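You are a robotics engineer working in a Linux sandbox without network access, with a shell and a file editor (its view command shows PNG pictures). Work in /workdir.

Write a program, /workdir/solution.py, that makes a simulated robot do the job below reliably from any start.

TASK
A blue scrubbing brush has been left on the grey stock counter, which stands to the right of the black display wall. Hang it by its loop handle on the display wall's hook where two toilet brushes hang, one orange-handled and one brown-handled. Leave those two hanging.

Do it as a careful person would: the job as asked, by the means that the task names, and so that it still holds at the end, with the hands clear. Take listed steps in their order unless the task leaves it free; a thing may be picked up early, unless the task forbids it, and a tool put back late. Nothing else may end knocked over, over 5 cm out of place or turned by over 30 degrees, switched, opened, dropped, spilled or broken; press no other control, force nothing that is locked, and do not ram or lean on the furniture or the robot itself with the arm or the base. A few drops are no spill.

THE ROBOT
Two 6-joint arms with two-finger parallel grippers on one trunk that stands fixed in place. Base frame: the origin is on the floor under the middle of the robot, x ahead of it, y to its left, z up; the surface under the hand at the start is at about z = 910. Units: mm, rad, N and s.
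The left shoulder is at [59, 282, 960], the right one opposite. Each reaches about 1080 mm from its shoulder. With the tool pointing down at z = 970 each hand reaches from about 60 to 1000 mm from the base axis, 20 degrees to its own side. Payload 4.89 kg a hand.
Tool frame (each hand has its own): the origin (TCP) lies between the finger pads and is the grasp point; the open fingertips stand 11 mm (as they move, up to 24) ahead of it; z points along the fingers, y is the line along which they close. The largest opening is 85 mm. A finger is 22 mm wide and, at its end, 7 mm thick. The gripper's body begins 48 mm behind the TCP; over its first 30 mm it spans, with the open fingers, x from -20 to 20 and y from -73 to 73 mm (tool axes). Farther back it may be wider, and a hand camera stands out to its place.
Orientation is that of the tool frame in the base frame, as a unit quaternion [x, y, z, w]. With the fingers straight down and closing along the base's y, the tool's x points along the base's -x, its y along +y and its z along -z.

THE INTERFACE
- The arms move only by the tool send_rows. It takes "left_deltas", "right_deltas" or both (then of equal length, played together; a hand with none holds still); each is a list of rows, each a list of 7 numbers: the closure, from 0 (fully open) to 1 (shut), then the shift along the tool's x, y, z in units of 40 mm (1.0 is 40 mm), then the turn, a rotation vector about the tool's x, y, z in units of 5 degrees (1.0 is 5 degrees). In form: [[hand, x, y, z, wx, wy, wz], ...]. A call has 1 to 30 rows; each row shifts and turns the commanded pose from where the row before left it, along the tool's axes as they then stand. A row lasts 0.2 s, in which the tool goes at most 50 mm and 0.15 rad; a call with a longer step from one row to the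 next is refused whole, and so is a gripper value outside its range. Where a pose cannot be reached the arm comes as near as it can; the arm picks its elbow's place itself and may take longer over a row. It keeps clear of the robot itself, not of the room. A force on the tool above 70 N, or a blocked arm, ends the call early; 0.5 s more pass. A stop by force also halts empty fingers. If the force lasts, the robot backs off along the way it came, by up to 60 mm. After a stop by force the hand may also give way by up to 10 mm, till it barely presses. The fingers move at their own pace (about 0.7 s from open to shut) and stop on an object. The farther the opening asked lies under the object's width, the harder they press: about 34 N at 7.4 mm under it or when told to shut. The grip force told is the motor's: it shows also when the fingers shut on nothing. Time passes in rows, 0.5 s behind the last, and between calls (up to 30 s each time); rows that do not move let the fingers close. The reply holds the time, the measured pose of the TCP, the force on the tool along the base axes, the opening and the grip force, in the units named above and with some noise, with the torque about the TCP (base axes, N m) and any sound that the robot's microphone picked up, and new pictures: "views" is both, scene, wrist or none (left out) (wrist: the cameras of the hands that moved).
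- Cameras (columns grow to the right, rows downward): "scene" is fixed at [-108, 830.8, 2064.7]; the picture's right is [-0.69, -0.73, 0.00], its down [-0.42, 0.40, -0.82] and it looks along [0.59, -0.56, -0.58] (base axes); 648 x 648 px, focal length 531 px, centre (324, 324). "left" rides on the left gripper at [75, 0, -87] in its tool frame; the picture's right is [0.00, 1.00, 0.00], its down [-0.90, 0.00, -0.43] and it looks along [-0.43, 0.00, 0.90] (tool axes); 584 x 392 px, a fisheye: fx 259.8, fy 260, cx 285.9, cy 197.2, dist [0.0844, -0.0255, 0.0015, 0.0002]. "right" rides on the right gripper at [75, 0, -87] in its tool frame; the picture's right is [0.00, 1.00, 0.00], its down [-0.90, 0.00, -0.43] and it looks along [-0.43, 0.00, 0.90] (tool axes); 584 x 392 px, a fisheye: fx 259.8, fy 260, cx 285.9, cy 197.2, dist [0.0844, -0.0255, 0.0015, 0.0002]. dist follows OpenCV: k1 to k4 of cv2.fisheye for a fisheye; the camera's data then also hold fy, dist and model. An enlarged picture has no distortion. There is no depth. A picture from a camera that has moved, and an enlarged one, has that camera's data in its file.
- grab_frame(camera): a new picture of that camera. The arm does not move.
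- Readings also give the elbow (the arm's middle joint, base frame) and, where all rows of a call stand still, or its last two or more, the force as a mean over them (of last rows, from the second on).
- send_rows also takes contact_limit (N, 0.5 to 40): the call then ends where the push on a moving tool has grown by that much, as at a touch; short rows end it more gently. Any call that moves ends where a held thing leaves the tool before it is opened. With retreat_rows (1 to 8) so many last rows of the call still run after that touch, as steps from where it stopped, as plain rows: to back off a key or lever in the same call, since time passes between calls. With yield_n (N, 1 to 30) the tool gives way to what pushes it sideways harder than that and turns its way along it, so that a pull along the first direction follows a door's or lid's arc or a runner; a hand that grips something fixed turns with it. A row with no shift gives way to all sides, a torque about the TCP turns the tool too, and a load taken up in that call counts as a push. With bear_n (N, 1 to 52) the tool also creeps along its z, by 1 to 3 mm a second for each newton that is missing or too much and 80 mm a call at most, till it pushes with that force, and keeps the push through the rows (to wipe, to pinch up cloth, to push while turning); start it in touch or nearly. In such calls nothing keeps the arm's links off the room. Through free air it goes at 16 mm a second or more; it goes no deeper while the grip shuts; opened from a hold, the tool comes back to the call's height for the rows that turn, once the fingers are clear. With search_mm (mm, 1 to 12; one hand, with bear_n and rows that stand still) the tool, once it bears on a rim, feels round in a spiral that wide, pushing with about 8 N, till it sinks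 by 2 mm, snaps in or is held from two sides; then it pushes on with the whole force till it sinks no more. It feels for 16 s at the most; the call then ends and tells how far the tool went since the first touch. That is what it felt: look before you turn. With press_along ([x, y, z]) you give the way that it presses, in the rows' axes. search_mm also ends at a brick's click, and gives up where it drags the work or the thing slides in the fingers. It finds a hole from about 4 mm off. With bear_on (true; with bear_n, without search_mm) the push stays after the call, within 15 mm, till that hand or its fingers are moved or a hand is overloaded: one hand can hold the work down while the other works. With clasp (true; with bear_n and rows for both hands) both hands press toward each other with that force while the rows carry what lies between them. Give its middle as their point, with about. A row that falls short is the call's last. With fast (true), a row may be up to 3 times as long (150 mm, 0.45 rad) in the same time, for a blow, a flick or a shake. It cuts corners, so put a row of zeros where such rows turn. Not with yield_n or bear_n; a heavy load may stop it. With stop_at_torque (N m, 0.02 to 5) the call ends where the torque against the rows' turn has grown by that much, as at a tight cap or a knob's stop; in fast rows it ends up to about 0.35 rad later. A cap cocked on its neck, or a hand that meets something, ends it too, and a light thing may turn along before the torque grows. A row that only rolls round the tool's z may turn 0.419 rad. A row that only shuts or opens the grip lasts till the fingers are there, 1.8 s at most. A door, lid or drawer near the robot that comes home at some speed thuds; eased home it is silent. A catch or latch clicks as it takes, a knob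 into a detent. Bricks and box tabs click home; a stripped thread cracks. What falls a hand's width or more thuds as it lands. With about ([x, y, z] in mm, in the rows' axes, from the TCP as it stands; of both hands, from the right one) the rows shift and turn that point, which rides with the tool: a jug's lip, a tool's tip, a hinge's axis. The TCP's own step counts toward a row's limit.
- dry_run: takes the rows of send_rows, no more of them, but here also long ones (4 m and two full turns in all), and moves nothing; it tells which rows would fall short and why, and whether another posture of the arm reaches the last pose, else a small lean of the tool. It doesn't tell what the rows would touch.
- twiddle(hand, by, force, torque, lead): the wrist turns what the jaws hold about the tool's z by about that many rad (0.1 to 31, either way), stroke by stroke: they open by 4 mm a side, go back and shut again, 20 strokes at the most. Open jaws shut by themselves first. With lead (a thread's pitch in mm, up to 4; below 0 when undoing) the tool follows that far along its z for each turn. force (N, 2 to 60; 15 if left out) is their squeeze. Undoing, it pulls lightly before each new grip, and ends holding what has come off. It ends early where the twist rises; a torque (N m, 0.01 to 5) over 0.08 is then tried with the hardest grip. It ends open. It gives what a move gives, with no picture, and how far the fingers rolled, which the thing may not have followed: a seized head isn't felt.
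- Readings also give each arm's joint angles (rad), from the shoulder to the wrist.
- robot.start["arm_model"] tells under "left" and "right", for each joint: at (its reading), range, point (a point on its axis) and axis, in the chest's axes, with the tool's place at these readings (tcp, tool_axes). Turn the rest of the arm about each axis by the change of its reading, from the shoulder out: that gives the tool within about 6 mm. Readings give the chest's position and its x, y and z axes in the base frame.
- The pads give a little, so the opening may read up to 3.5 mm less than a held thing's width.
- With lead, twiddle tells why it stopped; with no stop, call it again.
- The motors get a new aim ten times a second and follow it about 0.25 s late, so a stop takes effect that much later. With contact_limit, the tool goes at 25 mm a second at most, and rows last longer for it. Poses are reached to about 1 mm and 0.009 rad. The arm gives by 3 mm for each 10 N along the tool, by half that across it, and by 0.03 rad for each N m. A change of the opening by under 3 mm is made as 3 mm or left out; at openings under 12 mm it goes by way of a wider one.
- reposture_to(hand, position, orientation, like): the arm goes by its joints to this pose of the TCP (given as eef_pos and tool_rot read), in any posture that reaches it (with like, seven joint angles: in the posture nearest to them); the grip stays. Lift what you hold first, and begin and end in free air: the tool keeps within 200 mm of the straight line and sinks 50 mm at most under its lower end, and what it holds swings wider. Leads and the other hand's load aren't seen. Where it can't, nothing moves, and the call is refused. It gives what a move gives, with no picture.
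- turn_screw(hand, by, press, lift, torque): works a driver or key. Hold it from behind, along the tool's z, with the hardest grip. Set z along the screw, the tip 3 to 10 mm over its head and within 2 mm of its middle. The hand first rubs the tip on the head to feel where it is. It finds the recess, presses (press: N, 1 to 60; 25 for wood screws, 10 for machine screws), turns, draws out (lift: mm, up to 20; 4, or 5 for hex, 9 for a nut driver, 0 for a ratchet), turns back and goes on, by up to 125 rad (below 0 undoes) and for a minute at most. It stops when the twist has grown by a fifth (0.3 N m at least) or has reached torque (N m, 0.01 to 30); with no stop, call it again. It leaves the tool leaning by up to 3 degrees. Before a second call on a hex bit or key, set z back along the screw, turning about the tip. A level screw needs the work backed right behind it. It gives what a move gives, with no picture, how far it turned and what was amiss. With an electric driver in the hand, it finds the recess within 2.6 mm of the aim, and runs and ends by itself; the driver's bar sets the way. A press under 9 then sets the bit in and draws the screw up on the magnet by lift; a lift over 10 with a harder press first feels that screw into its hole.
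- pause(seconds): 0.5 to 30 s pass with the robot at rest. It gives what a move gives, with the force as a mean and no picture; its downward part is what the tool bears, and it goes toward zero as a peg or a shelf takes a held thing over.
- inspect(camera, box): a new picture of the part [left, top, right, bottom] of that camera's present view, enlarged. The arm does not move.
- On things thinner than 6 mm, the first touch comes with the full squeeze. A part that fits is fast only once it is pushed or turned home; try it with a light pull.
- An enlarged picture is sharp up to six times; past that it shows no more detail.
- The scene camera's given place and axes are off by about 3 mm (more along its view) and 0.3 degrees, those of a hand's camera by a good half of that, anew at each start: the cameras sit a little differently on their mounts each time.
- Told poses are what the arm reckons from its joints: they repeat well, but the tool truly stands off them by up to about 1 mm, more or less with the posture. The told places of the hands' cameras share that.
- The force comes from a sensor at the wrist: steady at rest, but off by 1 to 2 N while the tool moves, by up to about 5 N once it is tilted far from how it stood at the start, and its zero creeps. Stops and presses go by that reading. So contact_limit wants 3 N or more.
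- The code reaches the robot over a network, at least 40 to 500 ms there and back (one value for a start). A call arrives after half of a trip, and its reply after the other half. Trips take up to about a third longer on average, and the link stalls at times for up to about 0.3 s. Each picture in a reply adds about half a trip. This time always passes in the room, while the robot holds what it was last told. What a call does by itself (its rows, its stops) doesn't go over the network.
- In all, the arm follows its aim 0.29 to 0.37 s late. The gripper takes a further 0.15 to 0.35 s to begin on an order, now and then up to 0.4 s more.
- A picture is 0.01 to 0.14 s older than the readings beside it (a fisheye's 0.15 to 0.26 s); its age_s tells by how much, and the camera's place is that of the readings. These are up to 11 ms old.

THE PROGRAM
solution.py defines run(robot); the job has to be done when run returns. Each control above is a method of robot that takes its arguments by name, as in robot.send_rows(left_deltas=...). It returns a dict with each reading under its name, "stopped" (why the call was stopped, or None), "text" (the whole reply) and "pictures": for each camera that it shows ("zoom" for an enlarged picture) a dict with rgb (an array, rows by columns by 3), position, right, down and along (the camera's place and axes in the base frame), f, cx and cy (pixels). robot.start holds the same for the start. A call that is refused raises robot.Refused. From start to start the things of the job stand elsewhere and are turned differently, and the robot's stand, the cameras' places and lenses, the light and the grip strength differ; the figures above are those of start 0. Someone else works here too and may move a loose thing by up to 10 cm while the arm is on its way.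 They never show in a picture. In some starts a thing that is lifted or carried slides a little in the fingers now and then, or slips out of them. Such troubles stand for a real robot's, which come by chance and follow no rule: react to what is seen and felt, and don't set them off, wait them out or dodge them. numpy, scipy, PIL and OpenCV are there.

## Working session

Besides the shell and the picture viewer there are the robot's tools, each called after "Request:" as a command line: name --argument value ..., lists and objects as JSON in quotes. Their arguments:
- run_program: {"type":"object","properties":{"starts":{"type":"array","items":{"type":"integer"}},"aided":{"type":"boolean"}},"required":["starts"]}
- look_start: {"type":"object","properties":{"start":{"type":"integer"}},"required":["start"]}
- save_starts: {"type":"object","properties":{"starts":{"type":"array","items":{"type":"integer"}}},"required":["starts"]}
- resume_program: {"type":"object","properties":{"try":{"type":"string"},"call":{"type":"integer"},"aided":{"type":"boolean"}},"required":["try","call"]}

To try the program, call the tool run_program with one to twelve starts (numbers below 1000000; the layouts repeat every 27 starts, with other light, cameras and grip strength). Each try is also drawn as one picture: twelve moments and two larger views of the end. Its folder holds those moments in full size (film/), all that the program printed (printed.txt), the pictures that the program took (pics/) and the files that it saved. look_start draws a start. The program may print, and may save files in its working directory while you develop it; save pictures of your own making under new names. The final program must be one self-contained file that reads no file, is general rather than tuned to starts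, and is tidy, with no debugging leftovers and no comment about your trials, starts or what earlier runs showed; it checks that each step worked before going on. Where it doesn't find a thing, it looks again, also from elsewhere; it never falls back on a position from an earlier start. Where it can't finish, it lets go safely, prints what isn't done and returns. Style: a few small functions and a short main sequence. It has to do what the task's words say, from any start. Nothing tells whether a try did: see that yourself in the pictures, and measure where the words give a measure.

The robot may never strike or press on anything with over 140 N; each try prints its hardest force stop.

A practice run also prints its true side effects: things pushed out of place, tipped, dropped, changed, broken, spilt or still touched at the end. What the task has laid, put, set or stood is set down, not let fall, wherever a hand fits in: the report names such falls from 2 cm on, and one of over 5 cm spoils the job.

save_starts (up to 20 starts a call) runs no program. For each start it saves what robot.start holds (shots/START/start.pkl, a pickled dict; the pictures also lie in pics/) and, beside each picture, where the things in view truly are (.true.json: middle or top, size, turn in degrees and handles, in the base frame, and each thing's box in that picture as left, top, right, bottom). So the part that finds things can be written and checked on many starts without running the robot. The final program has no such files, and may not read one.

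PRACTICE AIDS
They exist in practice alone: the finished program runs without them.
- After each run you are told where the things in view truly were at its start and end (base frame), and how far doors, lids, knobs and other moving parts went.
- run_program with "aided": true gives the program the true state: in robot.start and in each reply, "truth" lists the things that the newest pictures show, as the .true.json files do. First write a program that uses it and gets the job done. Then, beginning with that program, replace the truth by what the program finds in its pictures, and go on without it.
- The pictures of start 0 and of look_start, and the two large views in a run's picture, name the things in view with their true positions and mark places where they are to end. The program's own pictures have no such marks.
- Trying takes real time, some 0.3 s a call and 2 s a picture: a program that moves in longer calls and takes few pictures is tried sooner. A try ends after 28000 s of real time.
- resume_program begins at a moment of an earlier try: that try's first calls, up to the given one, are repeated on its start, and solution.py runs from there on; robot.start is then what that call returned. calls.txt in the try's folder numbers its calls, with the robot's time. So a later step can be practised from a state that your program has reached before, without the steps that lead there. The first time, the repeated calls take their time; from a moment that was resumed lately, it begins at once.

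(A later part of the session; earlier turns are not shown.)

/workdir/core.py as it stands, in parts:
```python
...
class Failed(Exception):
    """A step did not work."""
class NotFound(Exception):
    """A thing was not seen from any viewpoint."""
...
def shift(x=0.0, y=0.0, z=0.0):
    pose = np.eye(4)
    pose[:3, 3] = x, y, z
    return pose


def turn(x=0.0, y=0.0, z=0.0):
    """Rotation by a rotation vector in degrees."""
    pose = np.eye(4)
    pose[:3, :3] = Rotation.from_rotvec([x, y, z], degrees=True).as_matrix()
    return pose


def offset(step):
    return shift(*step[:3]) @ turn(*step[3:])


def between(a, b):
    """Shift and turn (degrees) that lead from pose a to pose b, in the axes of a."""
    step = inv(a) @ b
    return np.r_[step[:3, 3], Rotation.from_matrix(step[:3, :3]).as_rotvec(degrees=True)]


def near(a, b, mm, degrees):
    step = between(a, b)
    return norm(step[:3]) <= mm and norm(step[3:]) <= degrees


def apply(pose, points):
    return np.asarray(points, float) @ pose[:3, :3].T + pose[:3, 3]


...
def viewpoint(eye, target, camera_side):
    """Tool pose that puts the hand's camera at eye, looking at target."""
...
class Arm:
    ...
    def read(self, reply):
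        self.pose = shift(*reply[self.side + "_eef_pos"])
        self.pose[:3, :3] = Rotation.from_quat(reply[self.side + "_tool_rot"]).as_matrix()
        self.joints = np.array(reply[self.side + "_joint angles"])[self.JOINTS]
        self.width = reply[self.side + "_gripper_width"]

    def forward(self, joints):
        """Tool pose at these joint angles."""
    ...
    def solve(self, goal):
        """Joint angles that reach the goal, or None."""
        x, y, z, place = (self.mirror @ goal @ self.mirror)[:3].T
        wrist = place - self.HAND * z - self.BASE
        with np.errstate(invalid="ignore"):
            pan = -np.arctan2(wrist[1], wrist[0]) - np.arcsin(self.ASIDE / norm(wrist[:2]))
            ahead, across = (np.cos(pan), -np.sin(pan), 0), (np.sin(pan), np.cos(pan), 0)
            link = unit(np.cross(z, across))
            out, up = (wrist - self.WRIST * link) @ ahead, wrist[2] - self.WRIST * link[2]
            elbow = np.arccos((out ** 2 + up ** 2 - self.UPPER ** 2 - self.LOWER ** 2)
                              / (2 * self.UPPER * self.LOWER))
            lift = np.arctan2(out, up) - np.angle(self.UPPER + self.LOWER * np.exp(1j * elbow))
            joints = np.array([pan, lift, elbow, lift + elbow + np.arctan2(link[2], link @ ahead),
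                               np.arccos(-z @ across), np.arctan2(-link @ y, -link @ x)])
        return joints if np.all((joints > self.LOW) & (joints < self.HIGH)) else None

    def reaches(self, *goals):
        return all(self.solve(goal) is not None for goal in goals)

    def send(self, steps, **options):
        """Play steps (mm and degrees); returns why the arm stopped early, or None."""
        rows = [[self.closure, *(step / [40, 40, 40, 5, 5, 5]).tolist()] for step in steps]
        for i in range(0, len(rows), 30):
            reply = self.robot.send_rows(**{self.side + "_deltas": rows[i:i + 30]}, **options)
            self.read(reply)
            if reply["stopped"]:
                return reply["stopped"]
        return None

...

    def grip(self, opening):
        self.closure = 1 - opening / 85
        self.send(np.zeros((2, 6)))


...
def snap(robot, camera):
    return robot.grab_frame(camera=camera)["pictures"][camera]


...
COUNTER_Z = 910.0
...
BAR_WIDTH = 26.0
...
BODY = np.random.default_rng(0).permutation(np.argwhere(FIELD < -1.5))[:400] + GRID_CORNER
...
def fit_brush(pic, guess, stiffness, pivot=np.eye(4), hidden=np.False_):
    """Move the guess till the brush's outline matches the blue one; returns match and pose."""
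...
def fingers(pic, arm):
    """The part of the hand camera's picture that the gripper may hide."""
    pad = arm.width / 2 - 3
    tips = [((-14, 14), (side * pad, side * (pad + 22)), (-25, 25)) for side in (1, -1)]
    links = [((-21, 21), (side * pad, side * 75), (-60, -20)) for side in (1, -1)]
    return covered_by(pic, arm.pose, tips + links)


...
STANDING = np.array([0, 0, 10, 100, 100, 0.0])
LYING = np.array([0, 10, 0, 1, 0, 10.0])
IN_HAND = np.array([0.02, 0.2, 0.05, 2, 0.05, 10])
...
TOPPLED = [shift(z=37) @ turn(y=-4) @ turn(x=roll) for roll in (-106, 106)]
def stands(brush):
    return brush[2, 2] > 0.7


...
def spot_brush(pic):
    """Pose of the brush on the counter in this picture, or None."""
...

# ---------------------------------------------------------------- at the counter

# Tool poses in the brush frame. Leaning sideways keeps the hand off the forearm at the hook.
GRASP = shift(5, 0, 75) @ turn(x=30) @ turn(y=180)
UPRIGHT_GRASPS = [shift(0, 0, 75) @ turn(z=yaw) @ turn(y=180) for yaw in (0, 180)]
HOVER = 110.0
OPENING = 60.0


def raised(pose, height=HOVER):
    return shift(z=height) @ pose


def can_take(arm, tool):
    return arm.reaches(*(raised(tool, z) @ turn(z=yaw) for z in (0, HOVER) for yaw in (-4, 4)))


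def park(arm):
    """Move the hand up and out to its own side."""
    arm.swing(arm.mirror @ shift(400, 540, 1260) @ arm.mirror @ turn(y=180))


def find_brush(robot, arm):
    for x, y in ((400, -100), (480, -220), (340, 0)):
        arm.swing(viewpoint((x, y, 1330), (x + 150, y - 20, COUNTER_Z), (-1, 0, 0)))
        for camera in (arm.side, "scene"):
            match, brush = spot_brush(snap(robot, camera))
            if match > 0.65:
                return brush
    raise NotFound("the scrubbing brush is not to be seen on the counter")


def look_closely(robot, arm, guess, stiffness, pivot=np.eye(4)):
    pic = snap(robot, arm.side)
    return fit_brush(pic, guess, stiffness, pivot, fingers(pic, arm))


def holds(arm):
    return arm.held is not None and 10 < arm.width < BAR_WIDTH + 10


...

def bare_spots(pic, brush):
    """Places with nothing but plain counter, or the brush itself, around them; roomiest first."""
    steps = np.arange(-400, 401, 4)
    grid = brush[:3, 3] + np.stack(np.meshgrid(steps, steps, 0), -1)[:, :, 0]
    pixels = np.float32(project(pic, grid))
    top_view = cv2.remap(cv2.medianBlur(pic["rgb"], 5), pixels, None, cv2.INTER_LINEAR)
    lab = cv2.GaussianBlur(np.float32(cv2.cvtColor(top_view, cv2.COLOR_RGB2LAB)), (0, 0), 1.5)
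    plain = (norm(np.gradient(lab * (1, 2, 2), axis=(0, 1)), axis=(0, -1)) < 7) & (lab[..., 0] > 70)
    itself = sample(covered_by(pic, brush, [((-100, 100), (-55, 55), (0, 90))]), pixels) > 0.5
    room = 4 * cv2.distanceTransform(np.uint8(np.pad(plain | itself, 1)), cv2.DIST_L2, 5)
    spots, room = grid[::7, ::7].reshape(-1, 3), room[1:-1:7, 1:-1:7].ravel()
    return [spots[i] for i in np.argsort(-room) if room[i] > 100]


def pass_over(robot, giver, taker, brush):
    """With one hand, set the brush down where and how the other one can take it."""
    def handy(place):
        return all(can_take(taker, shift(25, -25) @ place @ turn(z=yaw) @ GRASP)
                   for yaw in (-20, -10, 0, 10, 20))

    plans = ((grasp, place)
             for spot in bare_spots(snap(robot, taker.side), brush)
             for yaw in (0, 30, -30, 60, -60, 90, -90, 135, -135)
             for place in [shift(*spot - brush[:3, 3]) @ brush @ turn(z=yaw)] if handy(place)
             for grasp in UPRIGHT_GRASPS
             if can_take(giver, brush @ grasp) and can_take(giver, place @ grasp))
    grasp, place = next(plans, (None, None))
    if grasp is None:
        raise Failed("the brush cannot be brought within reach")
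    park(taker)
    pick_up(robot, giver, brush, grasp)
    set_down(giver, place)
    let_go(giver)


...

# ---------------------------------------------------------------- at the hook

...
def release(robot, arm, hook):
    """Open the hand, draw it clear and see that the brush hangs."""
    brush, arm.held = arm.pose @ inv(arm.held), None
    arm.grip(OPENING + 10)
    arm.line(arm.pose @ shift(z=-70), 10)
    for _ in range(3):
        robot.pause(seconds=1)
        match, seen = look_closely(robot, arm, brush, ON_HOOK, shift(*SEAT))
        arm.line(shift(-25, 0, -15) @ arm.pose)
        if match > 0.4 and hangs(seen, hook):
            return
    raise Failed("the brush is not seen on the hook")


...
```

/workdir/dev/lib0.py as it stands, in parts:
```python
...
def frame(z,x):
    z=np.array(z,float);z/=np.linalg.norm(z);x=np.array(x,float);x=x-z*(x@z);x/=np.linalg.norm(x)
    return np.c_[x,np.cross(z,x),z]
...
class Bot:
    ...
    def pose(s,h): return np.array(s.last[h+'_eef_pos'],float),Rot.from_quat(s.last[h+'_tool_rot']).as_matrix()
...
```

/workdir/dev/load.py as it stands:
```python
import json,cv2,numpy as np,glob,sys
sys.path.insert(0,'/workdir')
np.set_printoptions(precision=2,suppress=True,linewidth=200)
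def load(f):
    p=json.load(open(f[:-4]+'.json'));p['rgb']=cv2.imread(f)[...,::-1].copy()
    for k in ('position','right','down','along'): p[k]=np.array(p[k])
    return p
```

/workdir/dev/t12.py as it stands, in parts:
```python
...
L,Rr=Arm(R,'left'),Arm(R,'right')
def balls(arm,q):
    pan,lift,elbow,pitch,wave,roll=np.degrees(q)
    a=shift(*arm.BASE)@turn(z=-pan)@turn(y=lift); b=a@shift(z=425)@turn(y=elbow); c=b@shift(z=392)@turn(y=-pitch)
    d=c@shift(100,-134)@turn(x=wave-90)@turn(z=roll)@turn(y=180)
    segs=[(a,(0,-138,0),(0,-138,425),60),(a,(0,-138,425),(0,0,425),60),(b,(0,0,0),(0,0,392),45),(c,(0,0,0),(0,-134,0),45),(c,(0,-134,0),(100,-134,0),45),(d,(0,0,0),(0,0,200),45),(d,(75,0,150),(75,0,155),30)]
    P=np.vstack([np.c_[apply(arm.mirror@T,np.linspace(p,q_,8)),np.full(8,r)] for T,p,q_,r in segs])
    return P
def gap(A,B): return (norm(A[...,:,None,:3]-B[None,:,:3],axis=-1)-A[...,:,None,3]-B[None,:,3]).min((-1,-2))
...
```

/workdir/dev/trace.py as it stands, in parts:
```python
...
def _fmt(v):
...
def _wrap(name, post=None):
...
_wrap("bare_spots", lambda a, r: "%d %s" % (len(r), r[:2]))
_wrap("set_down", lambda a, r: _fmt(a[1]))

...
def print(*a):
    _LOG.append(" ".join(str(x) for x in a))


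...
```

```bash
cd /workdir && python3 - <<'E'
s=open('core.py').read()
s=s.replace('''        return joints if np.all((joints > self.LOW) & (joints < self.HIGH)) else None
''','''        return joints if up > 90 and np.all((joints > self.LOW) & (joints < self.HIGH)) else None
''')
s=s.replace('"""Joint angles that reach the goal, or None."""','"""Joint angles that reach the goal with the forearm well above the counter, or None."""')
a=s.index('    def send(self'); b=s.index('    def grip(self')
s=s[:a]+'''    def sweep(self, goal, shares):
        """Poses at these shares of the way to the goal, with all joints turning together."""
        end = self.solve(goal)
        if end is None:
            raise Failed(f"a pose is out of the {self.side} arm's reach")
        return [self.forward(self.joints + s * (end - self.joints)) for s in shares] + [goal]

    def rows(self, path):
        return [[self.closure, *(between(a, b) / [40, 40, 40, 5, 5, 5]).tolist()]
                for a, b in zip([self.pose] + path, path)]

    def clears(self, first, *others):
        """Whether the robot's own body leaves room for a way through these poses."""
        rows = self.rows(self.sweep(first, np.arange(1, 12) / 12) + list(others))
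        return "fall short" not in self.robot.dry_run(**{self.side + "_deltas": rows})["text"]

    def follow(self, path, **options):
        """Go through these poses, one a row; returns why the arm fell short, or None."""
        rows = self.rows(path)
        for i in range(0, len(rows), 30):
            reply = self.robot.send_rows(**{self.side + "_deltas": rows[i:i + 30]}, **options)
            self.read(reply)
            if reply["stopped"]:
                return reply["stopped"]
        return None if near(self.pose, path[-1], 8, 4) else "no room to go on"

    def line(self, goal, pace=20.0, **options):
        """Go straight to the goal at pace mm a row."""
        step = between(self.pose, goal)
        count = int(max(norm(step[:3]) / pace, norm(step[3:]) / 5)) + 1
        path = [self.pose @ offset(step * (i + 1) / count) for i in range(count)]
        return self.follow(path, **options)

    def swing(self, goal):
        """Go to the goal through free air, starting and ending gently."""
        for count in range(2, 150, 2):
            path = self.sweep(goal, (1 - np.cos(np.pi * np.arange(1, count) / count)) / 2)
            if all(near(a, b, 42, 7.5) for a, b in zip([self.pose] + path, path)):
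                break
        stopped = self.follow(path)
        if stopped:
            raise Failed(f"the {self.side} arm did not get there ({stopped})")

'''+s[b:]
s=s.replace("self.send(np.zeros((2, 6)))","self.follow([self.pose] * 2)")
a=s.index('# ---------------------------------------------------------------- at the counter'); b=s.index('def bare_spots')
s=s[:a]+'''# ---------------------------------------------------------------- at the counter

# Tool pose in the brush frame. Leaning sideways keeps the hand off the forearm at the hook.
GRASP = shift(5, 0, 75) @ turn(x=30) @ turn(y=180)
HOVER = 110.0
WIDE, NARROW = 60.0, 36.0   # openings: round the bar from above, and with one finger in the loop


def raised(pose, height=HOVER):
    return shift(z=height) @ pose


def approach(tool):
    return [raised(tool), tool @ shift(z=-45), tool]


def can_take(arm, tool):
    return arm.reaches(*(pose @ turn(z=yaw) for pose in approach(tool) for yaw in (-4, 4)))


def park(arm):
    """Move the hand up and out to its own side."""
    goal = arm.mirror @ shift(400, 440, 1260) @ arm.mirror @ turn(y=180)
    if not near(arm.pose, goal, 10, 5):
        arm.swing(goal)


def survey(robot, arm, x=400, y=-100):
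    arm.swing(viewpoint((x, y, 1330), (x + 150, y - 20, COUNTER_Z), (-1, 0, 0)))
    return snap(robot, arm.side)


def find_brush(robot, arm):
    for x, y in ((400, -100), (340, 50), (520, 0), (400, -200)):
        brush = spot_brush(survey(robot, arm, x, y))
        if brush is None:
            brush = spot_brush(snap(robot, "scene"))
        if brush is not None:
            return brush
    raise NotFound("it is not to be seen on the counter")


def look_closely(robot, arm, guess, stiffness, pivot=np.eye(4)):
    pic = snap(robot, arm.side)
    return fit_brush(pic, guess, stiffness, pivot, fingers(pic, arm))


def holds(arm):
    return arm.held is not None and 10 < arm.width < BAR_WIDTH + 10


def check_grip(robot, arm):
    """Measure anew how the brush sits in the fingers."""
    for _ in range(2):
        match, brush = look_closely(robot, arm, arm.pose @ inv(arm.held), IN_HAND, arm.held)
        if match > 0.4 and holds(arm):
            arm.held = inv(brush) @ arm.pose
            return
    raise Failed("the brush is not seen in the hand")


def pick_up(robot, arm, brush, grasp):
    """Take the brush by its bar, watching on the way down that it stays where it was."""
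    opening, stiffness = (WIDE, STANDING) if stands(brush) else (NARROW, LYING)
    arm.closure = 1 - opening / 85
    arm.swing(raised(brush @ grasp))
    for stage, leeway in ((1, 25), (2, 8), (None, 6)):
        match, seen = look_closely(robot, arm, brush, stiffness)
        if match < 0.5 or not near(brush, seen, leeway, leeway):
            raise Failed("the brush is no longer where it was")
        brush = seen
        if stage and arm.line(approach(brush @ grasp)[stage], contact_limit=8):
            raise Failed("the hand did not get down to the brush")
    arm.held, arm.taken_from = inv(brush) @ arm.pose, brush
    arm.grip(0)
    if not holds(arm) or arm.line(raised(arm.pose), 12):
        raise Failed("the brush did not come up")
    check_grip(robot, arm)
    if not near(grasp, arm.held, 15, 20):
        raise Failed("the brush sits askew in the fingers")


def set_down(arm, place):
    """Lower the held brush till the counter bears it."""
    arm.swing(raised(place @ arm.held))
    arm.line(raised(place @ arm.held, 12), contact_limit=6)
    if holds(arm):
        arm.line(raised(place @ arm.held, -8), 1.5, contact_limit=4)


def let_go(arm, aside=(0, 0)):
    """Open the hand, draw it aside if asked, and lift it clear of the counter."""
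    arm.held = None
    arm.grip(min(WIDE, arm.width + 25))
    if arm.pose[2, 3] < COUNTER_Z + 160:
        arm.line(shift(*aside) @ arm.pose if any(aside) else arm.pose @ shift(z=-45), 6)
        arm.line(raised(arm.pose, max(0, COUNTER_Z + 185 - arm.pose[2, 3])))


def recover(trouble, *arms):
    """Put back what is held, and open and lift the hands."""
    print(f"Trouble: {trouble}.")
    for arm in arms:
        if holds(arm):
            set_down(arm, arm.taken_from)
        let_go(arm)


'''+s[b:]
a=s.index('def pass_over'); b=s.index('# ---------------------------------------------------------------- at the hook')
s=s[:a]+'''def handling(brush):
    """Grasps for moving the brush, and how it leans when it is let go.

    A toppled one is taken through its loop and stood on the edge of its bristles,
    from where it settles upright.
    """
    grasp, lean = shift(0, 0, 75), np.eye(4)
    if not stands(brush):
        side = -np.sign(brush[2, 1])
        grasp = shift(-8, -14 * side, 75.7) @ turn(x=90 * side)
        lean = shift(z=11) @ turn(x=-25 * side)
    return [grasp @ turn(z=yaw) @ turn(y=180) for yaw in (0, 180)], lean


def plan_moves(arm, helper, brush, spots):
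    """Ways (mover, grasp, place) to stand the brush up handily for the arm; best first."""
    grasps, lean = handling(brush)
    takes = [(mover, grasp) for mover in (arm, helper) for grasp in grasps
             if can_take(mover, brush @ grasp)]
    plans = []
    for rank, spot in enumerate(spots[:20]):
        for place in (shift(*spot) @ turn(z=yaw) for yaw in range(0, 360, 20)):
            handy = all(can_take(arm, shift(25, -25) @ place @ turn(z=yaw) @ GRASP)
                        for yaw in (-20, -10, 0, 10, 20))
            for mover, grasp in takes:
                if can_take(mover, place @ lean @ grasp):
                    travel = norm(mover.solve(place @ lean @ grasp) - mover.solve(brush @ grasp))
                    plans.append((travel + rank / 10 - 10 * handy, mover, grasp, place @ lean))
    return [plan[1:] for plan in sorted(plans, key=lambda plan: plan[0])]


def rearrange(robot, arm, helper, brush):
    """With either hand, stand the brush where and how the arm can take it."""
    spots = bare_spots(survey(robot, arm), brush)
    park(arm)
    for mover, grasp, place in plan_moves(arm, helper, brush, spots):
        if all(mover.clears(*approach(pose @ grasp)) for pose in (brush, place)):
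            pick_up(robot, mover, brush, grasp)
            set_down(mover, place)
            let_go(mover, (0, 0) if stands(brush) else -80 * mover.pose[:2, 2])
            return
    raise Failed("the brush cannot be brought within reach")


def fetch(robot, arm, helper):
    """Get the brush into the arm's hand, rearranging it first where it stands awkwardly."""
    for _ in range(6):
        brush = find_brush(robot, arm)
        try:
            tool = brush @ GRASP
            if stands(brush) and can_take(arm, tool) and arm.clears(*approach(tool)):
                pick_up(robot, arm, brush, GRASP)
                return
            rearrange(robot, arm, helper, brush)
        except Failed as trouble:
            recover(trouble, arm, helper)
        park(helper)
    raise Failed("the brush could not be picked up")


'''+s[b:]
s=s.replace('''    grid = brush[:3, 3] + np.stack(np.meshgrid(steps, steps, 0), -1)[:, :, 0]
''','''    x, y, _ = pic["position"]
    grid = np.stack(np.meshgrid(x + steps, y + steps, COUNTER_Z), -1)[:, :, 0]
''')
open('core.py','w').write(s)
t=open('dev/trace.py').read()
t=t.replace('_wrap("set_down"','_wrap("plan_moves", lambda a, r: "%d %s" % (len(r), (r[0][0].side + _fmt(r[0][1:])) if r else ""))\n_wrap("set_down"')
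open('dev/trace.py','w').write(t)
E
cat > dev/t15.py <<'E'
import sys,time; sys.path.insert(0,'/workdir/dev')
from t12 import *
PQ={a:a.solve(a.mirror @ shift(400, 440, 1260) @ a.mirror @ turn(y=180)) for a in (L,Rr)}
for x,y in ((400, -100), (340, 50), (520, 0), (400, -200)):
    q=L.solve(viewpoint((x, y, 1330), (x + 150, y - 20, COUNTER_Z), (-1, 0, 0))); print(x,y,q, None if q is None else gap(balls(L,q),balls(Rr,PQ[Rr])))
pic=load('runs/012_start4/pics/063_left.png'); b=spot_brush(pic); spots=bare_spots(pic,b); print(len(spots),np.array(spots[:20])[:,:2].T.round())
rng=np.random.default_rng(0)
for i in range(40):
    x,y,a=rng.uniform(270,600),rng.uniform(-380,100),rng.uniform(0,360); k=rng.integers(2)
    brush=shift(x,y,910)@turn(z=a)@TOPPLED[k]
    t=time.time(); pl=plan_moves(L,Rr,brush,spots)
    if not pl: print(round(x),round(y),round(a),k,'NONE'); continue
    m,g,p=pl[0]; q0=m.solve(raised(brush@g)); q1=m.solve(raised(p@g))
    Q=[q0+s*(q1-q0) for s in np.linspace(0,1,20)]
    P=np.array([apply(m.forward(q)@inv(g),BODY[:60]) for q in Q]); o=L if m is Rr else Rr
    B=np.array([balls(m,q) for q in Q+[m.solve(p@g)]])
    print(round(x),round(y),round(a),k,m.side,p[:2,3].round(),'travel %.1f'%norm(q1-q0),'brush zmin %d xrange %d %d'%(P[...,2].min()-910,P[...,0].min(),P[...,0].max()),'arm xmax %d'%(B[...,0]+B[...,3]).max(),'gap %d'%gap(B,balls(o,PQ[o])).min(),can_take(L,p@inv(handling(brush)[1])@GRASP),'%.1fs'%(time.time()-t))
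E
python3 dev/t15.py
```

```text
400 -100 [0.67 0.47 0.74 1.15 1.47 0.67] 255.55085754369247
340 50 [0.51 0.05 1.27 1.25 1.48 0.51] 352.2886080768609
520 0 [0.45 0.53 0.62 1.08 1.48 0.44] 359.9211345674313
400 -200 None None
73 [[ 420.  420.  420.  420.  420.  420.  448.  448.  448.  420.  392.  392.  448.  476.  448.  420.  392.  448.  392.  392.]
 [-192. -136.  -80. -108. -164. -220. -136. -108. -164.  -52. -220. -248.  -80. -136. -192. -248. -192.  -52. -164. -108.]]
480 -251 15 0 right [420. -80.] travel 1.5 brush zmin 58 xrange 347 533 arm xmax 492 gap 388 True 1.6s
538 58 218 0 right [ 420. -192.] travel 1.9 brush zmin 63 xrange 355 628 arm xmax 690 gap 328 True 1.9s
511 -119 337 0 right [420. -80.] travel 2.1 brush zmin 72 xrange 351 584 arm xmax 590 gap 351 True 1.7s
271 32 12 1 left [ 420. -136.] travel 1.9 brush zmin 50 xrange 210 471 arm xmax 526 gap 140 True 1.8s
511 -296 311 0 left [ 420. -136.] travel 2.0 brush zmin 53 xrange 358 594 arm xmax 654 gap 65 True 1.6s
369 -177 10 1 left [ 420. -136.] travel 2.4 brush zmin 63 xrange 306 479 arm xmax 547 gap 32 True 1.7s
311 -58 233 0 right [ 420. -136.] travel 1.9 brush zmin 66 xrange 289 496 arm xmax 484 gap 250 True 1.7s
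397 99 353 1 left [ 420. -136.] travel 1.6 brush zmin 52 xrange 317 471 arm xmax 526 gap 246 True 1.8s
496 -68 248 1 left [ 420. -136.] travel 1.6 brush zmin 64 xrange 346 499 arm xmax 587 gap 253 True 1.7s
315 -34 189 0 right [ 420. -192.] travel 1.8 brush zmin 70 xrange 256 489 arm xmax 500 gap 328 True 1.5s
372 -147 320 0 right [420. -80.] travel 2.1 brush zmin 62 xrange 318 485 arm xmax 502 gap 321 True 1.7s
388 -106 116 1 right [ 420. -136.] travel 2.3 brush zmin 83 xrange 333 489 arm xmax 572 gap 376 True 1.7s
466 -218 141 0 right [ 420. -192.] travel 2.0 brush zmin 76 xrange 332 503 arm xmax 533 gap 328 True 1.7s
345 -81 30 1 left [ 420. -136.] travel 2.2 brush zmin 55 xrange 301 471 arm xmax 530 gap 134 True 1.7s
545 -2 86 1 left [ 420. -136.] travel 2.6 brush zmin 66 xrange 347 621 arm xmax 731 gap 247 True 1.8s
289 -219 54 1 right [ 420. -136.] travel 2.6 brush zmin 80 xrange 270 489 arm xmax 473 gap 376 True 1.7s
419 2 83 1 left [ 420. -136.] travel 2.3 brush zmin 59 xrange 347 499 arm xmax 603 gap 247 True 1.8s
404 -285 33 0 right [420. -80.] travel 1.5 brush zmin 57 xrange 305 485 arm xmax 457 gap 383 True 1.6s
462 -237 242 1 right [ 420. -192.] travel 1.6 brush zmin 54 xrange 313 489 arm xmax 533 gap 363 True 1.8s
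581 -205 38 0 right [420. -80.] travel 1.6 brush zmin 61 xrange 351 609 arm xmax 563 gap 388 True 1.8s
478 65 159 0 right [ 420. -192.] travel 1.6 brush zmin 56 xrange 348 531 arm xmax 552 gap 328 True 1.7s
435 -176 223 1 right [ 420. -136.] travel 1.6 brush zmin 62 xrange 306 489 arm xmax 476 gap 333 True 1.6s
598 75 166 1 left [420. -80.] travel 2.4 brush zmin 81 xrange 372 679 arm xmax 711 gap 280 True 1.1s
434 -126 283 1 left [ 420. -136.] travel 1.5 brush zmin 60 xrange 313 461 arm xmax 587 gap 177 True 1.8s
407 -27 256 1 left [ 420. -136.] travel 1.7 brush zmin 69 xrange 310 461 arm xmax 587 gap 228 True 1.7s
308 -30 334 1 left [ 420. -136.] travel 1.7 brush zmin 51 xrange 218 471 arm xmax 526 gap 120 True 1.8s
589 -373 311 0 right [420. -80.] travel 2.0 brush zmin 70 xrange 351 672 arm xmax 727 gap 388 True 1.4s
586 -309 350 1 right [ 420. -192.] travel 2.4 brush zmin 63 xrange 362 646 arm xmax 643 gap 403 True 1.1s
564 15 173 0 right [ 420. -192.] travel 1.6 brush zmin 55 xrange 354 627 arm xmax 668 gap 328 True 1.8s
535 63 96 0 right [420. -80.] travel 1.6 brush zmin 60 xrange 338 518 arm xmax 531 gap 303 True 1.8s
448 -167 335 1 left [ 420. -136.] travel 1.9 brush zmin 56 xrange 334 496 arm xmax 587 gap 67 True 1.7s
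512 -85 10 0 right [420. -80.] travel 1.9 brush zmin 70 xrange 351 568 arm xmax 530 gap 303 True 1.8s
507 -372 273 0 right [420. -80.] travel 2.2 brush zmin 68 xrange 351 583 arm xmax 694 gap 388 True 1.4s
577 -348 303 1 right [ 420. -192.] travel 2.0 brush zmin 59 xrange 351 591 arm xmax 600 gap 362 True 1.4s
292 -215 155 1 right [ 420. -136.] travel 1.9 brush zmin 64 xrange 238 489 arm xmax 475 gap 333 True 1.8s
456 -256 87 1 right [ 420. -136.] travel 2.3 brush zmin 81 xrange 354 532 arm xmax 642 gap 377 True 1.5s
563 -272 45 1 right [420. -80.] travel 2.5 brush zmin 59 xrange 354 646 arm xmax 692 gap 208 True 1.5s
463 -114 291 0 left [420. -80.] travel 2.3 brush zmin 60 xrange 356 545 arm xmax 633 gap 116 True 1.8s
455 -242 149 0 right [ 420. -192.] travel 2.0 brush zmin 77 xrange 328 499 arm xmax 533 gap 328 True 1.4s
477 80 133 1 left [ 420. -136.] travel 2.6 brush zmin 67 xrange 347 572 arm xmax 642 gap 247 True 1.9s
```

```bash
cd /workdir && python3 - <<'E'
s=open('core.py').read()
s=s.replace("HOVER = 110.0\n","HOVER_Z = COUNTER_Z + 185\n")
s=s.replace('''def raised(pose, height=HOVER):
    return shift(z=height) @ pose
''','''def hover(tool):
    return shift(z=HOVER_Z - tool[2, 3]) @ tool
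''')
s=s.replace("raised(place @ arm.held, 12)","shift(z=12) @ place @ arm.held").replace("raised(place @ arm.held, -8)","shift(z=-8) @ place @ arm.held")
s=s.replace("arm.line(raised(arm.pose, max(0, COUNTER_Z + 185 - arm.pose[2, 3])))","arm.line(hover(arm.pose))")
s=s.replace("if arm.pose[2, 3] < COUNTER_Z + 160:","if arm.pose[2, 3] < HOVER_Z - 45:")
s=s.replace("raised(","hover(").replace("(400, -200))","(330, -200))").replace("OPENING + 10","WIDE + 10")
open('core.py','w').write(s)
E
sed -i 's/raised(/hover(/g; s/(400, -200)/(330,-200)/' dev/t15.py; python3 dev/t15.py | awk 'NR<5 || /NONE|False/ || NR%6==0'; python3 -m pyflakes core.py; cat core.py dev/trace.py > solution.py
```

```text
400 -100 [0.67 0.47 0.74 1.15 1.47 0.67] 255.55085754369247
340 50 [0.51 0.05 1.27 1.25 1.48 0.51] 352.2886080768609
520 0 [0.45 0.53 0.62 1.08 1.48 0.44] 359.9211345674313
330 -200 [0.85 0.62 0.49 1.08 1.46 0.85] 141.60098383061458
 [-192. -136.  -80. -108. -164. -220. -136. -108. -164.  -52. -220. -248.  -80. -136. -192. -248. -192.  -52. -164. -108.]]
369 -177 10 1 left [ 420. -136.] travel 2.6 brush zmin 81 xrange 306 487 arm xmax 558 gap 31 True 1.8s
388 -106 116 1 right [ 420. -136.] travel 2.4 brush zmin 96 xrange 336 489 arm xmax 573 gap 378 True 1.9s
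404 -285 33 0 right [420. -80.] travel 1.5 brush zmin 75 xrange 308 485 arm xmax 457 gap 385 True 1.6s
434 -126 283 1 left [ 420. -136.] travel 1.5 brush zmin 80 xrange 313 461 arm xmax 587 gap 185 True 1.8s
535 63 96 0 right [420. -80.] travel 1.6 brush zmin 77 xrange 338 518 arm xmax 532 gap 308 True 1.8s
456 -256 87 1 right [ 420. -136.] travel 2.3 brush zmin 93 xrange 355 532 arm xmax 642 gap 378 True 1.4s
python3.13: No module named pyflakes
```

Request:
resume_program --try "009_start4" --call 45 --aided true

```text
start 4: the program crashed; ended at 117 s after 1 calls; force stops 0; side effects: none; picture: runs/013_start4/film.png
truly, at the start (base frame, mm): scrubbing brush middle [427.0, -218.0, 952.0], turned 11.0 degrees; brush hook top [607.0, 599.0, 1659.0], turned -90.0 degrees; rubber stamp middle [500.0, -430.0, 949.0], turned -90.0 degrees; light switch rocker middle [828.0, -150.0, 1243.0], turned to 7.0 degrees (shut -7.0, open 7.0); tape dispenser middle [670.0, -250.0, 946.0], turned -96.0 degrees; orange-handled curved toilet brush middle [630.0, 596.0, 1440.0], turned -90.0 degrees; ink pad middle [670.0, -470.0, 918.0], turned -90.0 degrees; delivery card middle [330.0, -470.0, 911.0], turned -86.0 degrees; brown-handled curved toilet brush middle [727.0, 597.0, 1440.0], turned -90.0 degrees
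truly, at the end (base frame, mm): scrubbing brush middle [416.0, -17.0, 936.0], turned 6.0 degrees; brush hook top [607.0, 599.0, 1659.0], turned -90.0 degrees; tape dispenser middle [670.0, -250.0, 946.0], turned -96.0 degrees; top stock counter drawer middle [468.0, -142.0, 779.0], slid to 0.0 (shut 0.0, open 475.0); rubber stamp middle [500.0, -430.0, 949.0], turned -90.0 degrees; delivery card middle [330.0, -470.0, 911.0], turned -86.0 degrees; stapler arm middle [785.0, -31.0, 951.0], turned to -0.0 degrees (shut 0.0, open 9.0); stapler middle [785.0, -30.0, 926.0], turned -78.0 degrees; light switch rocker middle [828.0, -150.0, 1243.0], turned to 7.0 degrees (shut -7.0, open 7.0); ink pad middle [670.0, -470.0, 918.0], turned -90.0 degrees
truly, parts that move: light switch rocker turns from -7 (shut) to 7 (open) degrees: 7 at the start, 7 to 7 on the way, 7 at the end; top stock counter drawer slides from 0 (shut) to 475 (open) mm: 0 at the start, 0 to 0 on the way, 0 at the end; stapler arm turns from 0 (shut) to 9 (open) degrees: -0 at the start, -0 to -0 on the way, -0 at the end
Traceback (most recent call last):
  File "solution.py", line 852, in run
    _run(_Spy(robot))
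    ~~~~^^^^^^^^^^^^^
  File "solution.py", line 779, in run
    if not any(attempt(robot, left, right) for _ in range(4)):
           ~~~^^^^^^^^^^^^^^^^^^^^^^^^^^^^^^^^^^^^^^^^^^^^^^^
  File "solution.py", line 779, in <genexpr>
    if not any(attempt(robot, left, right) for _ in range(4)):
               ~~~~~~~^^^^^^^^^^^^^^^^^^^^
  File "solution.py", line 766, in attempt
    hook = find_hook(robot, left)
  File "solution.py", line 489, in find_hook
    eye, pics = find_toilet_brush(robot, arm), []
                ~~~~~~~~~~~~~~~~~^^^^^^^^^^^^
  File "solution.py", line 801, in g
    r = f(*a, **k)
  File "solution.py", line 476, in find_toilet_brush
    pics = [robot.start["pictures"]["scene"]]
            ~~~~~~~~~~~~~~~~~~~~~~~^^^^^^^^^
KeyError: 'scene'
```

```bash
cd /workdir && sed -i 's/pics = \[robot.start\["pictures"\]\["scene"\]\]/pics = [snap(robot, "scene")]/' core.py && cat core.py dev/trace.py > solution.py
```

```text
(no output)
```

Request:
resume_program --try "009_start4" --call 45 --aided true

```text
start 4: the program ran to its end; ended at 263 s after 63 calls; force stops 0; side effects: none; picture: runs/014_start4/film.png
truly, at the start (base frame, mm): scrubbing brush middle [427.0, -218.0, 952.0], turned 11.0 degrees; brush hook top [607.0, 599.0, 1659.0], turned -90.0 degrees; rubber stamp middle [500.0, -430.0, 949.0], turned -90.0 degrees; light switch rocker middle [828.0, -150.0, 1243.0], turned to 7.0 degrees (shut -7.0, open 7.0); tape dispenser middle [670.0, -250.0, 946.0], turned -96.0 degrees; orange-handled curved toilet brush middle [630.0, 596.0, 1440.0], turned -90.0 degrees; ink pad middle [670.0, -470.0, 918.0], turned -90.0 degrees; delivery card middle [330.0, -470.0, 911.0], turned -86.0 degrees; brown-handled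 curved toilet brush middle [727.0, 597.0, 1440.0], turned -90.0 degrees
truly, at the end (base frame, mm): scrubbing brush middle [523.0, 593.0, 1601.0], turned -88.0 degrees; brush hook top [607.0, 599.0, 1659.0], turned -90.0 degrees; brush ticket holder middle [481.0, 607.0, 1754.0], turned to 0.0 degrees (shut 0.0, open 80.0); orange-handled curved toilet brush middle [630.0, 596.0, 1440.0], turned -90.0 degrees; boxed squeegee middle [579.0, 753.0, 1755.0], turned -90.0 degrees; boxed squeegee middle [620.0, 755.0, 1755.0], turned -90.0 degrees; rubber stamp middle [500.0, -430.0, 949.0], turned -90.0 degrees; boxed squeegee middle [661.0, 756.0, 1755.0], turned -90.0 degrees; delivery card middle [330.0, -470.0, 911.0], turned -86.0 degrees; brown-handled curved toilet brush middle [727.0, 597.0, 1440.0], turned -90.0 degrees; boxed squeegee middle [702.0, 756.0, 1755.0], turned -90.0 degrees; boxed squeegee middle [742.0, 758.0, 1754.0], turned -90.0 degrees; ink pad middle [670.0, -470.0, 918.0], turned -90.0 degrees
truly, parts that move: light switch rocker turns from -7 (shut) to 7 (open) degrees: 7 at the start, 7 to 7 on the way, 7 at the end; top stock counter drawer slides from 0 (shut) to 475 (open) mm: 0 at the start, 0 to 0 on the way, 0 at the end; stapler arm turns from 0 (shut) to 9 (open) degrees: -0 at the start, -0 to -0 on the way, -0 at the end; brush ticket holder turns from 0 (shut) to 80 (open) degrees: 0 at the start, 0 to 0 on the way, 0 at the end; squeegee ticket holder turns from 0 (shut) to 120 (open) degrees: 0 at the start, 0 to 0 on the way, 0 at the end; second stock counter drawer slides from 0 (shut) to 475 (open) mm: 0 at the start, 0 to 0 on the way, 0 at the end; mop ticket holder turns from 0 (shut) to 120 (open) degrees: 0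 at the start, 0 to 0 on the way, 0 at the end
fit_hook 0.66 <[ 451.7  597.3 1657.7] [0. 0. 1.]>
  #30 t=192.8 right n=5 [441.0, -61.8, 1051.2] F [0.0, -0.4, 0.4] w 0.0 19.5 STOP stopped in row 3 (right hand): the held thing left the tool; the commanded pose is now the measured one 
set_down <[447.6 -80.9 921. ] [-25.   0.   0.]>
hangs True [69.5  0.3  1.1]
hangs True [70.2  1.3  0.9]
The scrubbing brush hangs on the hook.
```

```bash
cd /workdir && sed -n '/spot_brush/,$p' runs/014_start4/log.txt | cut -c1-170 | head -90
```

```text
spot_brush <[417.9 -57.  949.1] [-106.    -2.2    6.3]>
  #15 t=153.9 left n=2 [465.1, -104.4, 1235.7] F [-0.1, 0.0, -0.2] w 85.2 0.2  
  truth [416.0, -17.0, 936.0] 6.0 106 [[403.0, 14.0, 926.0]]
bare_spots 88 [array([ 447.6, -108.9,  910. ]), array([ 447.6, -136.9,  910. ])]
  #17 t=160.3 left n=24 [398.6, 439.3, 1260.4] F [-0.3, -0.4, -0.1] w 85.2 0.1  
plan_moves 594 right<[ -8.  -14.   75.7] [  90.    0. -180.]> <[447.6 -80.9 921. ] [-25.   0.   0.]>
  #20 t=168.2 right n=22 [401.3, 18.4, 1095.2] F [1.5, -0.4, -0.3] w 35.5 0.0  
  truth [416.0, -17.0, 936.0] 6.0 106 [[403.0, 14.0, 926.0]]
look_closely 1.00 <[418.1 -58.  949.5] [-106.1   -2.6    5.7]>
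  #22 t=174.6 right n=6 [399.9, 29.8, 984.7] F [1.1, -0.6, 0.2] w 35.5 0.0  
  truth [416.0, -17.0, 936.0] 6.0 106 [[403.0, 14.0, 926.0]]
look_closely 1.00 <[417.8 -57.8 949.2] [-106.1   -3.1    5.3]>
  #24 t=178.2 right n=3 [403.6, 17.7, 941.7] F [0.3, -0.8, -0.1] w 35.5 0.0  
  truth [416.0, -17.0, 936.0] 6.0 106 [[403.0, 14.0, 926.0]]
look_closely 1.00 <[417.8 -57.5 949. ] [-106.7   -3.7    5.7]>
  #26 t=180.8 right n=2 [403.5, 17.7, 940.8] F [0.2, -0.2, 0.0] w 18.0 24.0  
  #27 t=184.5 right n=13 [403.9, 18.2, 1095.7] F [0.5, -0.1, -2.4] w 18.0 23.7  
  truth [416.0, -17.0, 1090.0] 5.0 106 [[404.0, 14.0, 1081.0]]
look_closely 0.97 <[ 417.5  -57.4 1104.2] [-106.7   -5.2    5.5]>
check_grip [ 11.9 -12.2  -7.8 -60.7   1.9  -1.2] seat [ 360.2   -9.1 1083.3]
  #29 t=190.2 right n=20 [440.4, -61.1, 1094.8] F [0.4, -0.6, -1.6] w 18.0 23.9  
  #30 t=192.8 right n=5 [441.0, -61.8, 1051.2] F [0.0, -0.4, 0.4] w 0.0 19.5 STOP stopped in row 3 (right hand): the held thing left the tool; the commanded pose is now t
set_down <[447.6 -80.9 921. ] [-25.   0.   0.]>
  #31 t=194.6 right n=2 [440.9, -61.8, 1051.0] F [0.2, -0.6, 0.8] w 24.7 0.0  
  #32 t=199.6 right n=20 [399.7, -439.9, 1259.8] F [0.5, 2.1, 0.2] w 24.7 0.1  
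  #33 t=205.4 left n=24 [464.8, -105.2, 1235.9] F [0.2, 0.2, -0.2] w 85.2 0.0  
  truth [403.0, -9.0, 952.0] 15.0 0 [[394.0, -12.0, 985.0]]
spot_brush <[401.   -8.5 910. ] [ 0.  -0.  14.4]>
  #36 t=210.1 left n=8 [406.4, -6.6, 1094.1] F [-0.4, 0.7, -0.6] w 60.5 0.0  
  truth [403.0, -9.0, 952.0] 15.0 0 [[394.0, -12.0, 985.0]]
look_closely 1.00 <[400.8 -10.7 910.3] [ 0.  -0.  15.4]>
  #38 t=215.0 left n=4 [411.5, -31.5, 1024.9] F [-0.2, 1.4, -0.8] w 60.5 0.1  
  truth [403.0, -9.0, 952.0] 15.0 0 [[394.0, -12.0, 985.0]]
look_closely 1.00 <[401.2 -10.4 910.8] [-0.  -0.  15.2]>
  #40 t=218.4 left n=3 [406.2, -8.9, 985.8] F [-0.2, 0.9, -0.5] w 60.5 0.0  
  truth [403.0, -9.0, 952.0] 15.0 0 [[394.0, -12.0, 985.0]]
look_closely 1.00 <[401.2 -10.7 911.3] [-0.1 -0.  15.3]>
  #42 t=221.3 left n=2 [406.1, -9.0, 985.9] F [-0.6, 1.0, -0.3] w 25.2 23.8  
  #43 t=224.3 left n=10 [405.6, -8.4, 1094.7] F [-0.4, 1.4, -2.7] w 25.2 24.5  
  truth [403.0, -9.0, 1061.0] 15.0 0 [[394.0, -11.0, 1094.0]]
look_closely 1.00 <[ 400.8  -11.3 1020.9] [-0.7  0.7 15.3]>
check_grip [ 0.5 -0.   1.3 -1.  -1.  -0.2] seat [ 349.2  -24.7 1077.5]
  #45 t=232.0 left n=30 [376.7, 558.5, 1493.1] F [-2.0, 1.6, -2.0] w 24.0 23.7  
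  #46 t=233.4 left n=2 [370.3, 560.7, 1496.7] F [-2.1, 1.7, -2.9] w 24.0 23.4  
  #47 t=235.8 left n=7 [388.0, 559.2, 1630.4] F [-2.4, 2.0, -2.6] w 24.0 23.6  
  truth [384.0, 593.0, 1620.0] -89.0 69 [[390.0, 566.0, 1640.0]]
look_closely 0.89 <[ 378.1  626.9 1609.4] [ -4.4  69.6 -90.5]>
check_grip [ 1.1  2.6  5.7 -3.8 -0.6 -0.6] seat [ 382.1  593.4 1679.5]
  #49 t=237.9 left n=2 [392.0, 562.0, 1631.3] F [-2.4, 1.4, -2.0] w 24.0 23.4  
  truth [389.0, 596.0, 1621.0] -88.0 70 [[394.0, 569.0, 1642.0]]
look_closely 0.99 <[ 384.6  633.3 1611.2] [ -0.9  71.9 -86.9]>
check_grip [ 1.8  1.8  1.8 -6.5 -2.3 -0.8] seat [ 387.4  597.  1680. ]
  #51 t=242.1 left n=12 [450.0, 560.5, 1631.4] F [-2.6, 2.0, -2.0] w 24.0 23.9  
  truth [449.0, 594.0, 1620.0] -90.0 68 [[452.0, 568.0, 1642.0]]
look_closely 0.99 <[ 445.6  631.8 1608.3] [ -1.7  69.8 -89.6]>
check_grip [ 2.1  1.4  0.8 -8.  -2.1 -1. ] seat [ 447.6  597.9 1678.3]
  #53 t=245.3 left n=7 [482.4, 561.0, 1621.9] F [-3.0, 1.4, -2.4] w 23.5 24.4  
  truth [482.0, 595.0, 1611.0] -90.0 68 [[484.0, 568.0, 1632.0]]
look_closely 0.98 <[ 478.3  632.9 1598.3] [ -3.7  69.5 -91.3]>
check_grip [ 1.9  1.1 -0.2 -9.3 -1.4 -1.1] seat [ 481.2  599.4 1668.5]
  #55 t=248.7 left n=9 [523.3, 560.4, 1620.2] F [-2.7, 1.6, -2.3] w 23.5 24.0  
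  truth [524.0, 594.0, 1610.0] -88.0 68 [[525.0, 567.0, 1631.0]]
look_closely 0.77 <[ 521.   632.7 1597.1] [  0.   69.8 -88.4]>
check_grip [  1.8   0.7  -0.6 -10.2  -1.2  -1. ] seat [ 522.   598.7 1667.1]
  #57 t=252.7 left n=20 [522.7, 560.6, 1611.9] F [-2.6, 1.6, -0.9] w 23.5 23.6 STOP stopped in row 12 (left hand): the force on the tool changed by as much as was asked; 
  truth [523.0, 595.0, 1601.0] -88.0 68 [[524.0, 567.0, 1622.0]]
look_closely 0.78 <[ 519.7  632.9 1588.8] [ -0.6  69.9 -88.4]>
check_grip [  1.9   0.6  -0.7 -10.9  -1.2  -1. ] seat [ 521.3  598.9 1658.8]
hangs True [69.5  0.3  1.1]
  #59 t=255.8 left n=2 [522.7, 560.6, 1612.0] F [-2.5, 1.7, -0.7] w 70.8 0.2  
  #60 t=258.4 left n=8 [479.2, 510.0, 1631.8] F [-2.6, 2.0, -1.1] w 70.8 0.0  
  truth [523.0, 593.0, 1601.0] -88.0 67 [[524.0, 566.0, 1623.0]]
look_closely 0.85 <[ 519.6  630.5 1587.2] [ -2.2  67.2 -89.6]>
  #63 t=262.4 left n=2 [453.7, 510.3, 1616.3] F [-2.7, 1.4, -0.5] w 70.8 0.1  
hangs True [70.2  1.3  0.9]
The scrubbing brush hangs on the hook.
```

```bash
cd /workdir && for d in runs/008_* runs/009_*; do echo "$d: $(grep check_grip $d/log.txt | tail -8 | sed 's/ seat.*//; s/check_grip//' | sed -n '1p;2p;4p;8p' | tr -s ' ' | tr '\n' ' ') w: $(grep -o 'left n.* w 2[0-9.]* [0-9.]*' $d/log.txt | sed 's/.* w //' | sed -n '1p;$p' | tr '\n' ';')"; done
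```

```text
runs/008_start1:  [-1.4 3.1 -2.7 -1. 0.2 -0. ]  [-1.7 2.6 -2.5 -1.5 0.8 -0.1]  [-1.3 3.2 -2.6 -1.8 0.5 -0.2]  w: 25.1 40.8;25.1 41.1;
runs/008_start12:  [-0.1 0.5 -1. -1. 0.1 -0.2]  [-0.2 0.6 -0.7 -1.5 0.1 -0.4]  [-0.1 0.9 -1.1 -1.9 0.1 -0.4]  w: 25.5 34.7;25.3 34.2;
runs/008_start2:  w: 
runs/008_start3:  [-0.6 1.6 -2.4 -1. 0.5 -0.1]  [-0.4 1.7 -0.5 -1.2 1. -0.3]  [-0.1 1.3 -0.8 -1.3 0.5 -0.4]  w: 25.3 42.2;25.3 43.4;
runs/008_start5:  [ 0.7 -1.2 0. -1.4 -0.5 0.3]  [-0.2 -0.8 -0.3 -2.2 0.7 0. ]  [ 0.6 -0.7 -0.3 -2.4 0.1 -0.3]  w: 25.2 19.6;25.2 19.7;
runs/008_start9:  [-0.6 -0.6 0. -1.2 0.1 0.2]  [-0.9 -0.5 0.4 -1.5 -0.3 -0.1]  [-0.6 -0.9 -0.2 -1.8 -0.6 -0.2]  w: 25.1 21.4;25.1 20.5;
runs/009_start10:  w: 
runs/009_start11:  [ 5.4 -0.2 0.6 29.7 -0.9 -0.1]  [ 0.6 0.5 -1.2 -0.9 -0.3 -0. ]  [ 0.2 0.6 -0.4 -1.5 0.6 -0.6]  [ 0.8 0.6 -1.5 -2.4 0.5 -0.8]  w: 25.2 41.0;25.2 41.0;
runs/009_start13:  [ 6.2 0.6 0.2 30.1 -0.9 -0.1]  [-0. -0.8 -0.9 -0.7 0.4 0.5]  [ 0.2 -1. -0.5 -1.7 0.5 -0.1]  [ 1.5 -0.8 -1.6 -2.2 -0.5 -0.4]  w: 25.7 34.0;25.1 33.8;
runs/009_start2:  [ 6.7 1.2 0.1 29.5 -0.7 -0.2]  [-0.7 2.1 -1.4 -1.1 0.3 0.2]  [ 0.1 3.3 0. -6.3 1.9 -0.3]  [ 0.6 1.8 -2. -9.1 2.2 -0.6]  w: 25.6 24.7;24.5 24.6;
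runs/009_start4:  [ 5.5 0.3 -0.5 29.9 -1.8 -0.4]  w: 25.7 23.4;25.7 23.4;
runs/009_start6:  [-0.9 -0.6 -1.4 -0.4 -0.2 -0.5]  [-1.5 -0.5 -0.3 -0.7 0.5 -0.5]  [-1.4 -0.8 -0.8 -1. 0.5 -0.5]  w: 25.5 38.6;25.2 38.9;
runs/009_start7:  [-0.3 0.7 -1. -1.4 -0. -0. ]  [-0.7 0.6 -0.3 -1.6 0.5 -0.3]  [-0.4 1. 0.3 -1.5 0.2 -0.4]  w: 25.6 22.5;25.2 23.0;
runs/009_start8:  [ 0.4 -0.7 0. -1.3 -1. 0.1]  [ 0.1 0.3 0.8 -2. 0.1 -0.3]  [ 1.1 0.5 0.3 -2.3 -0.5 -0.6]  w: 25.2 25.5;25.2 25.8;
```

```bash
cd /workdir && python3 - <<'E'
s=open('core.py').read()
s=s.replace('''        if holds(arm):
            set_down(arm, arm.taken_from)
''','''        if holds(arm):
            places = [arm.taken_from]
            if stands(arm.taken_from):
                places += [arm.taken_from @ turn(z=yaw) for yaw in (20, -20, 45, -45, 90, -90, 180)]
            set_down(arm, max(places, key=lambda place: can_take(arm, place @ arm.held)))
''')
open('core.py','w').write(s)
E
cat > dev/topple.py <<'E'


_run2 = _run
def _run(robot):
    L, R = Arm(robot, "left"), Arm(robot, "right")
    park(R)
    brush = find_brush(robot, L)
    sides = (1, -1) if int(brush[0, 3] / 10) % 2 else (-1, 1)
    opts = [(g, brush @ shift(z=26) @ turn(x=s * 62)) for s in sides for yaw in (0, 180) for g in [shift(0, 0, 75) @ turn(x=-20 * s) @ turn(z=yaw) @ turn(y=180)]]
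    g, place = next((g, p) for g, p in opts if can_take(L, brush @ g) and can_take(L, p @ g))
    pick_up(robot, L, brush, g)
    set_down(L, place)
    L.grip(50); L.line(L.pose @ shift(z=-70)); L.line(hover(L.pose))
    robot.start = robot.pause(seconds=1)
    print("The test toppling is over")
    _run2(robot)
E
cat core.py dev/trace.py dev/topple.py > solution.py
```

```text
(no output)
```

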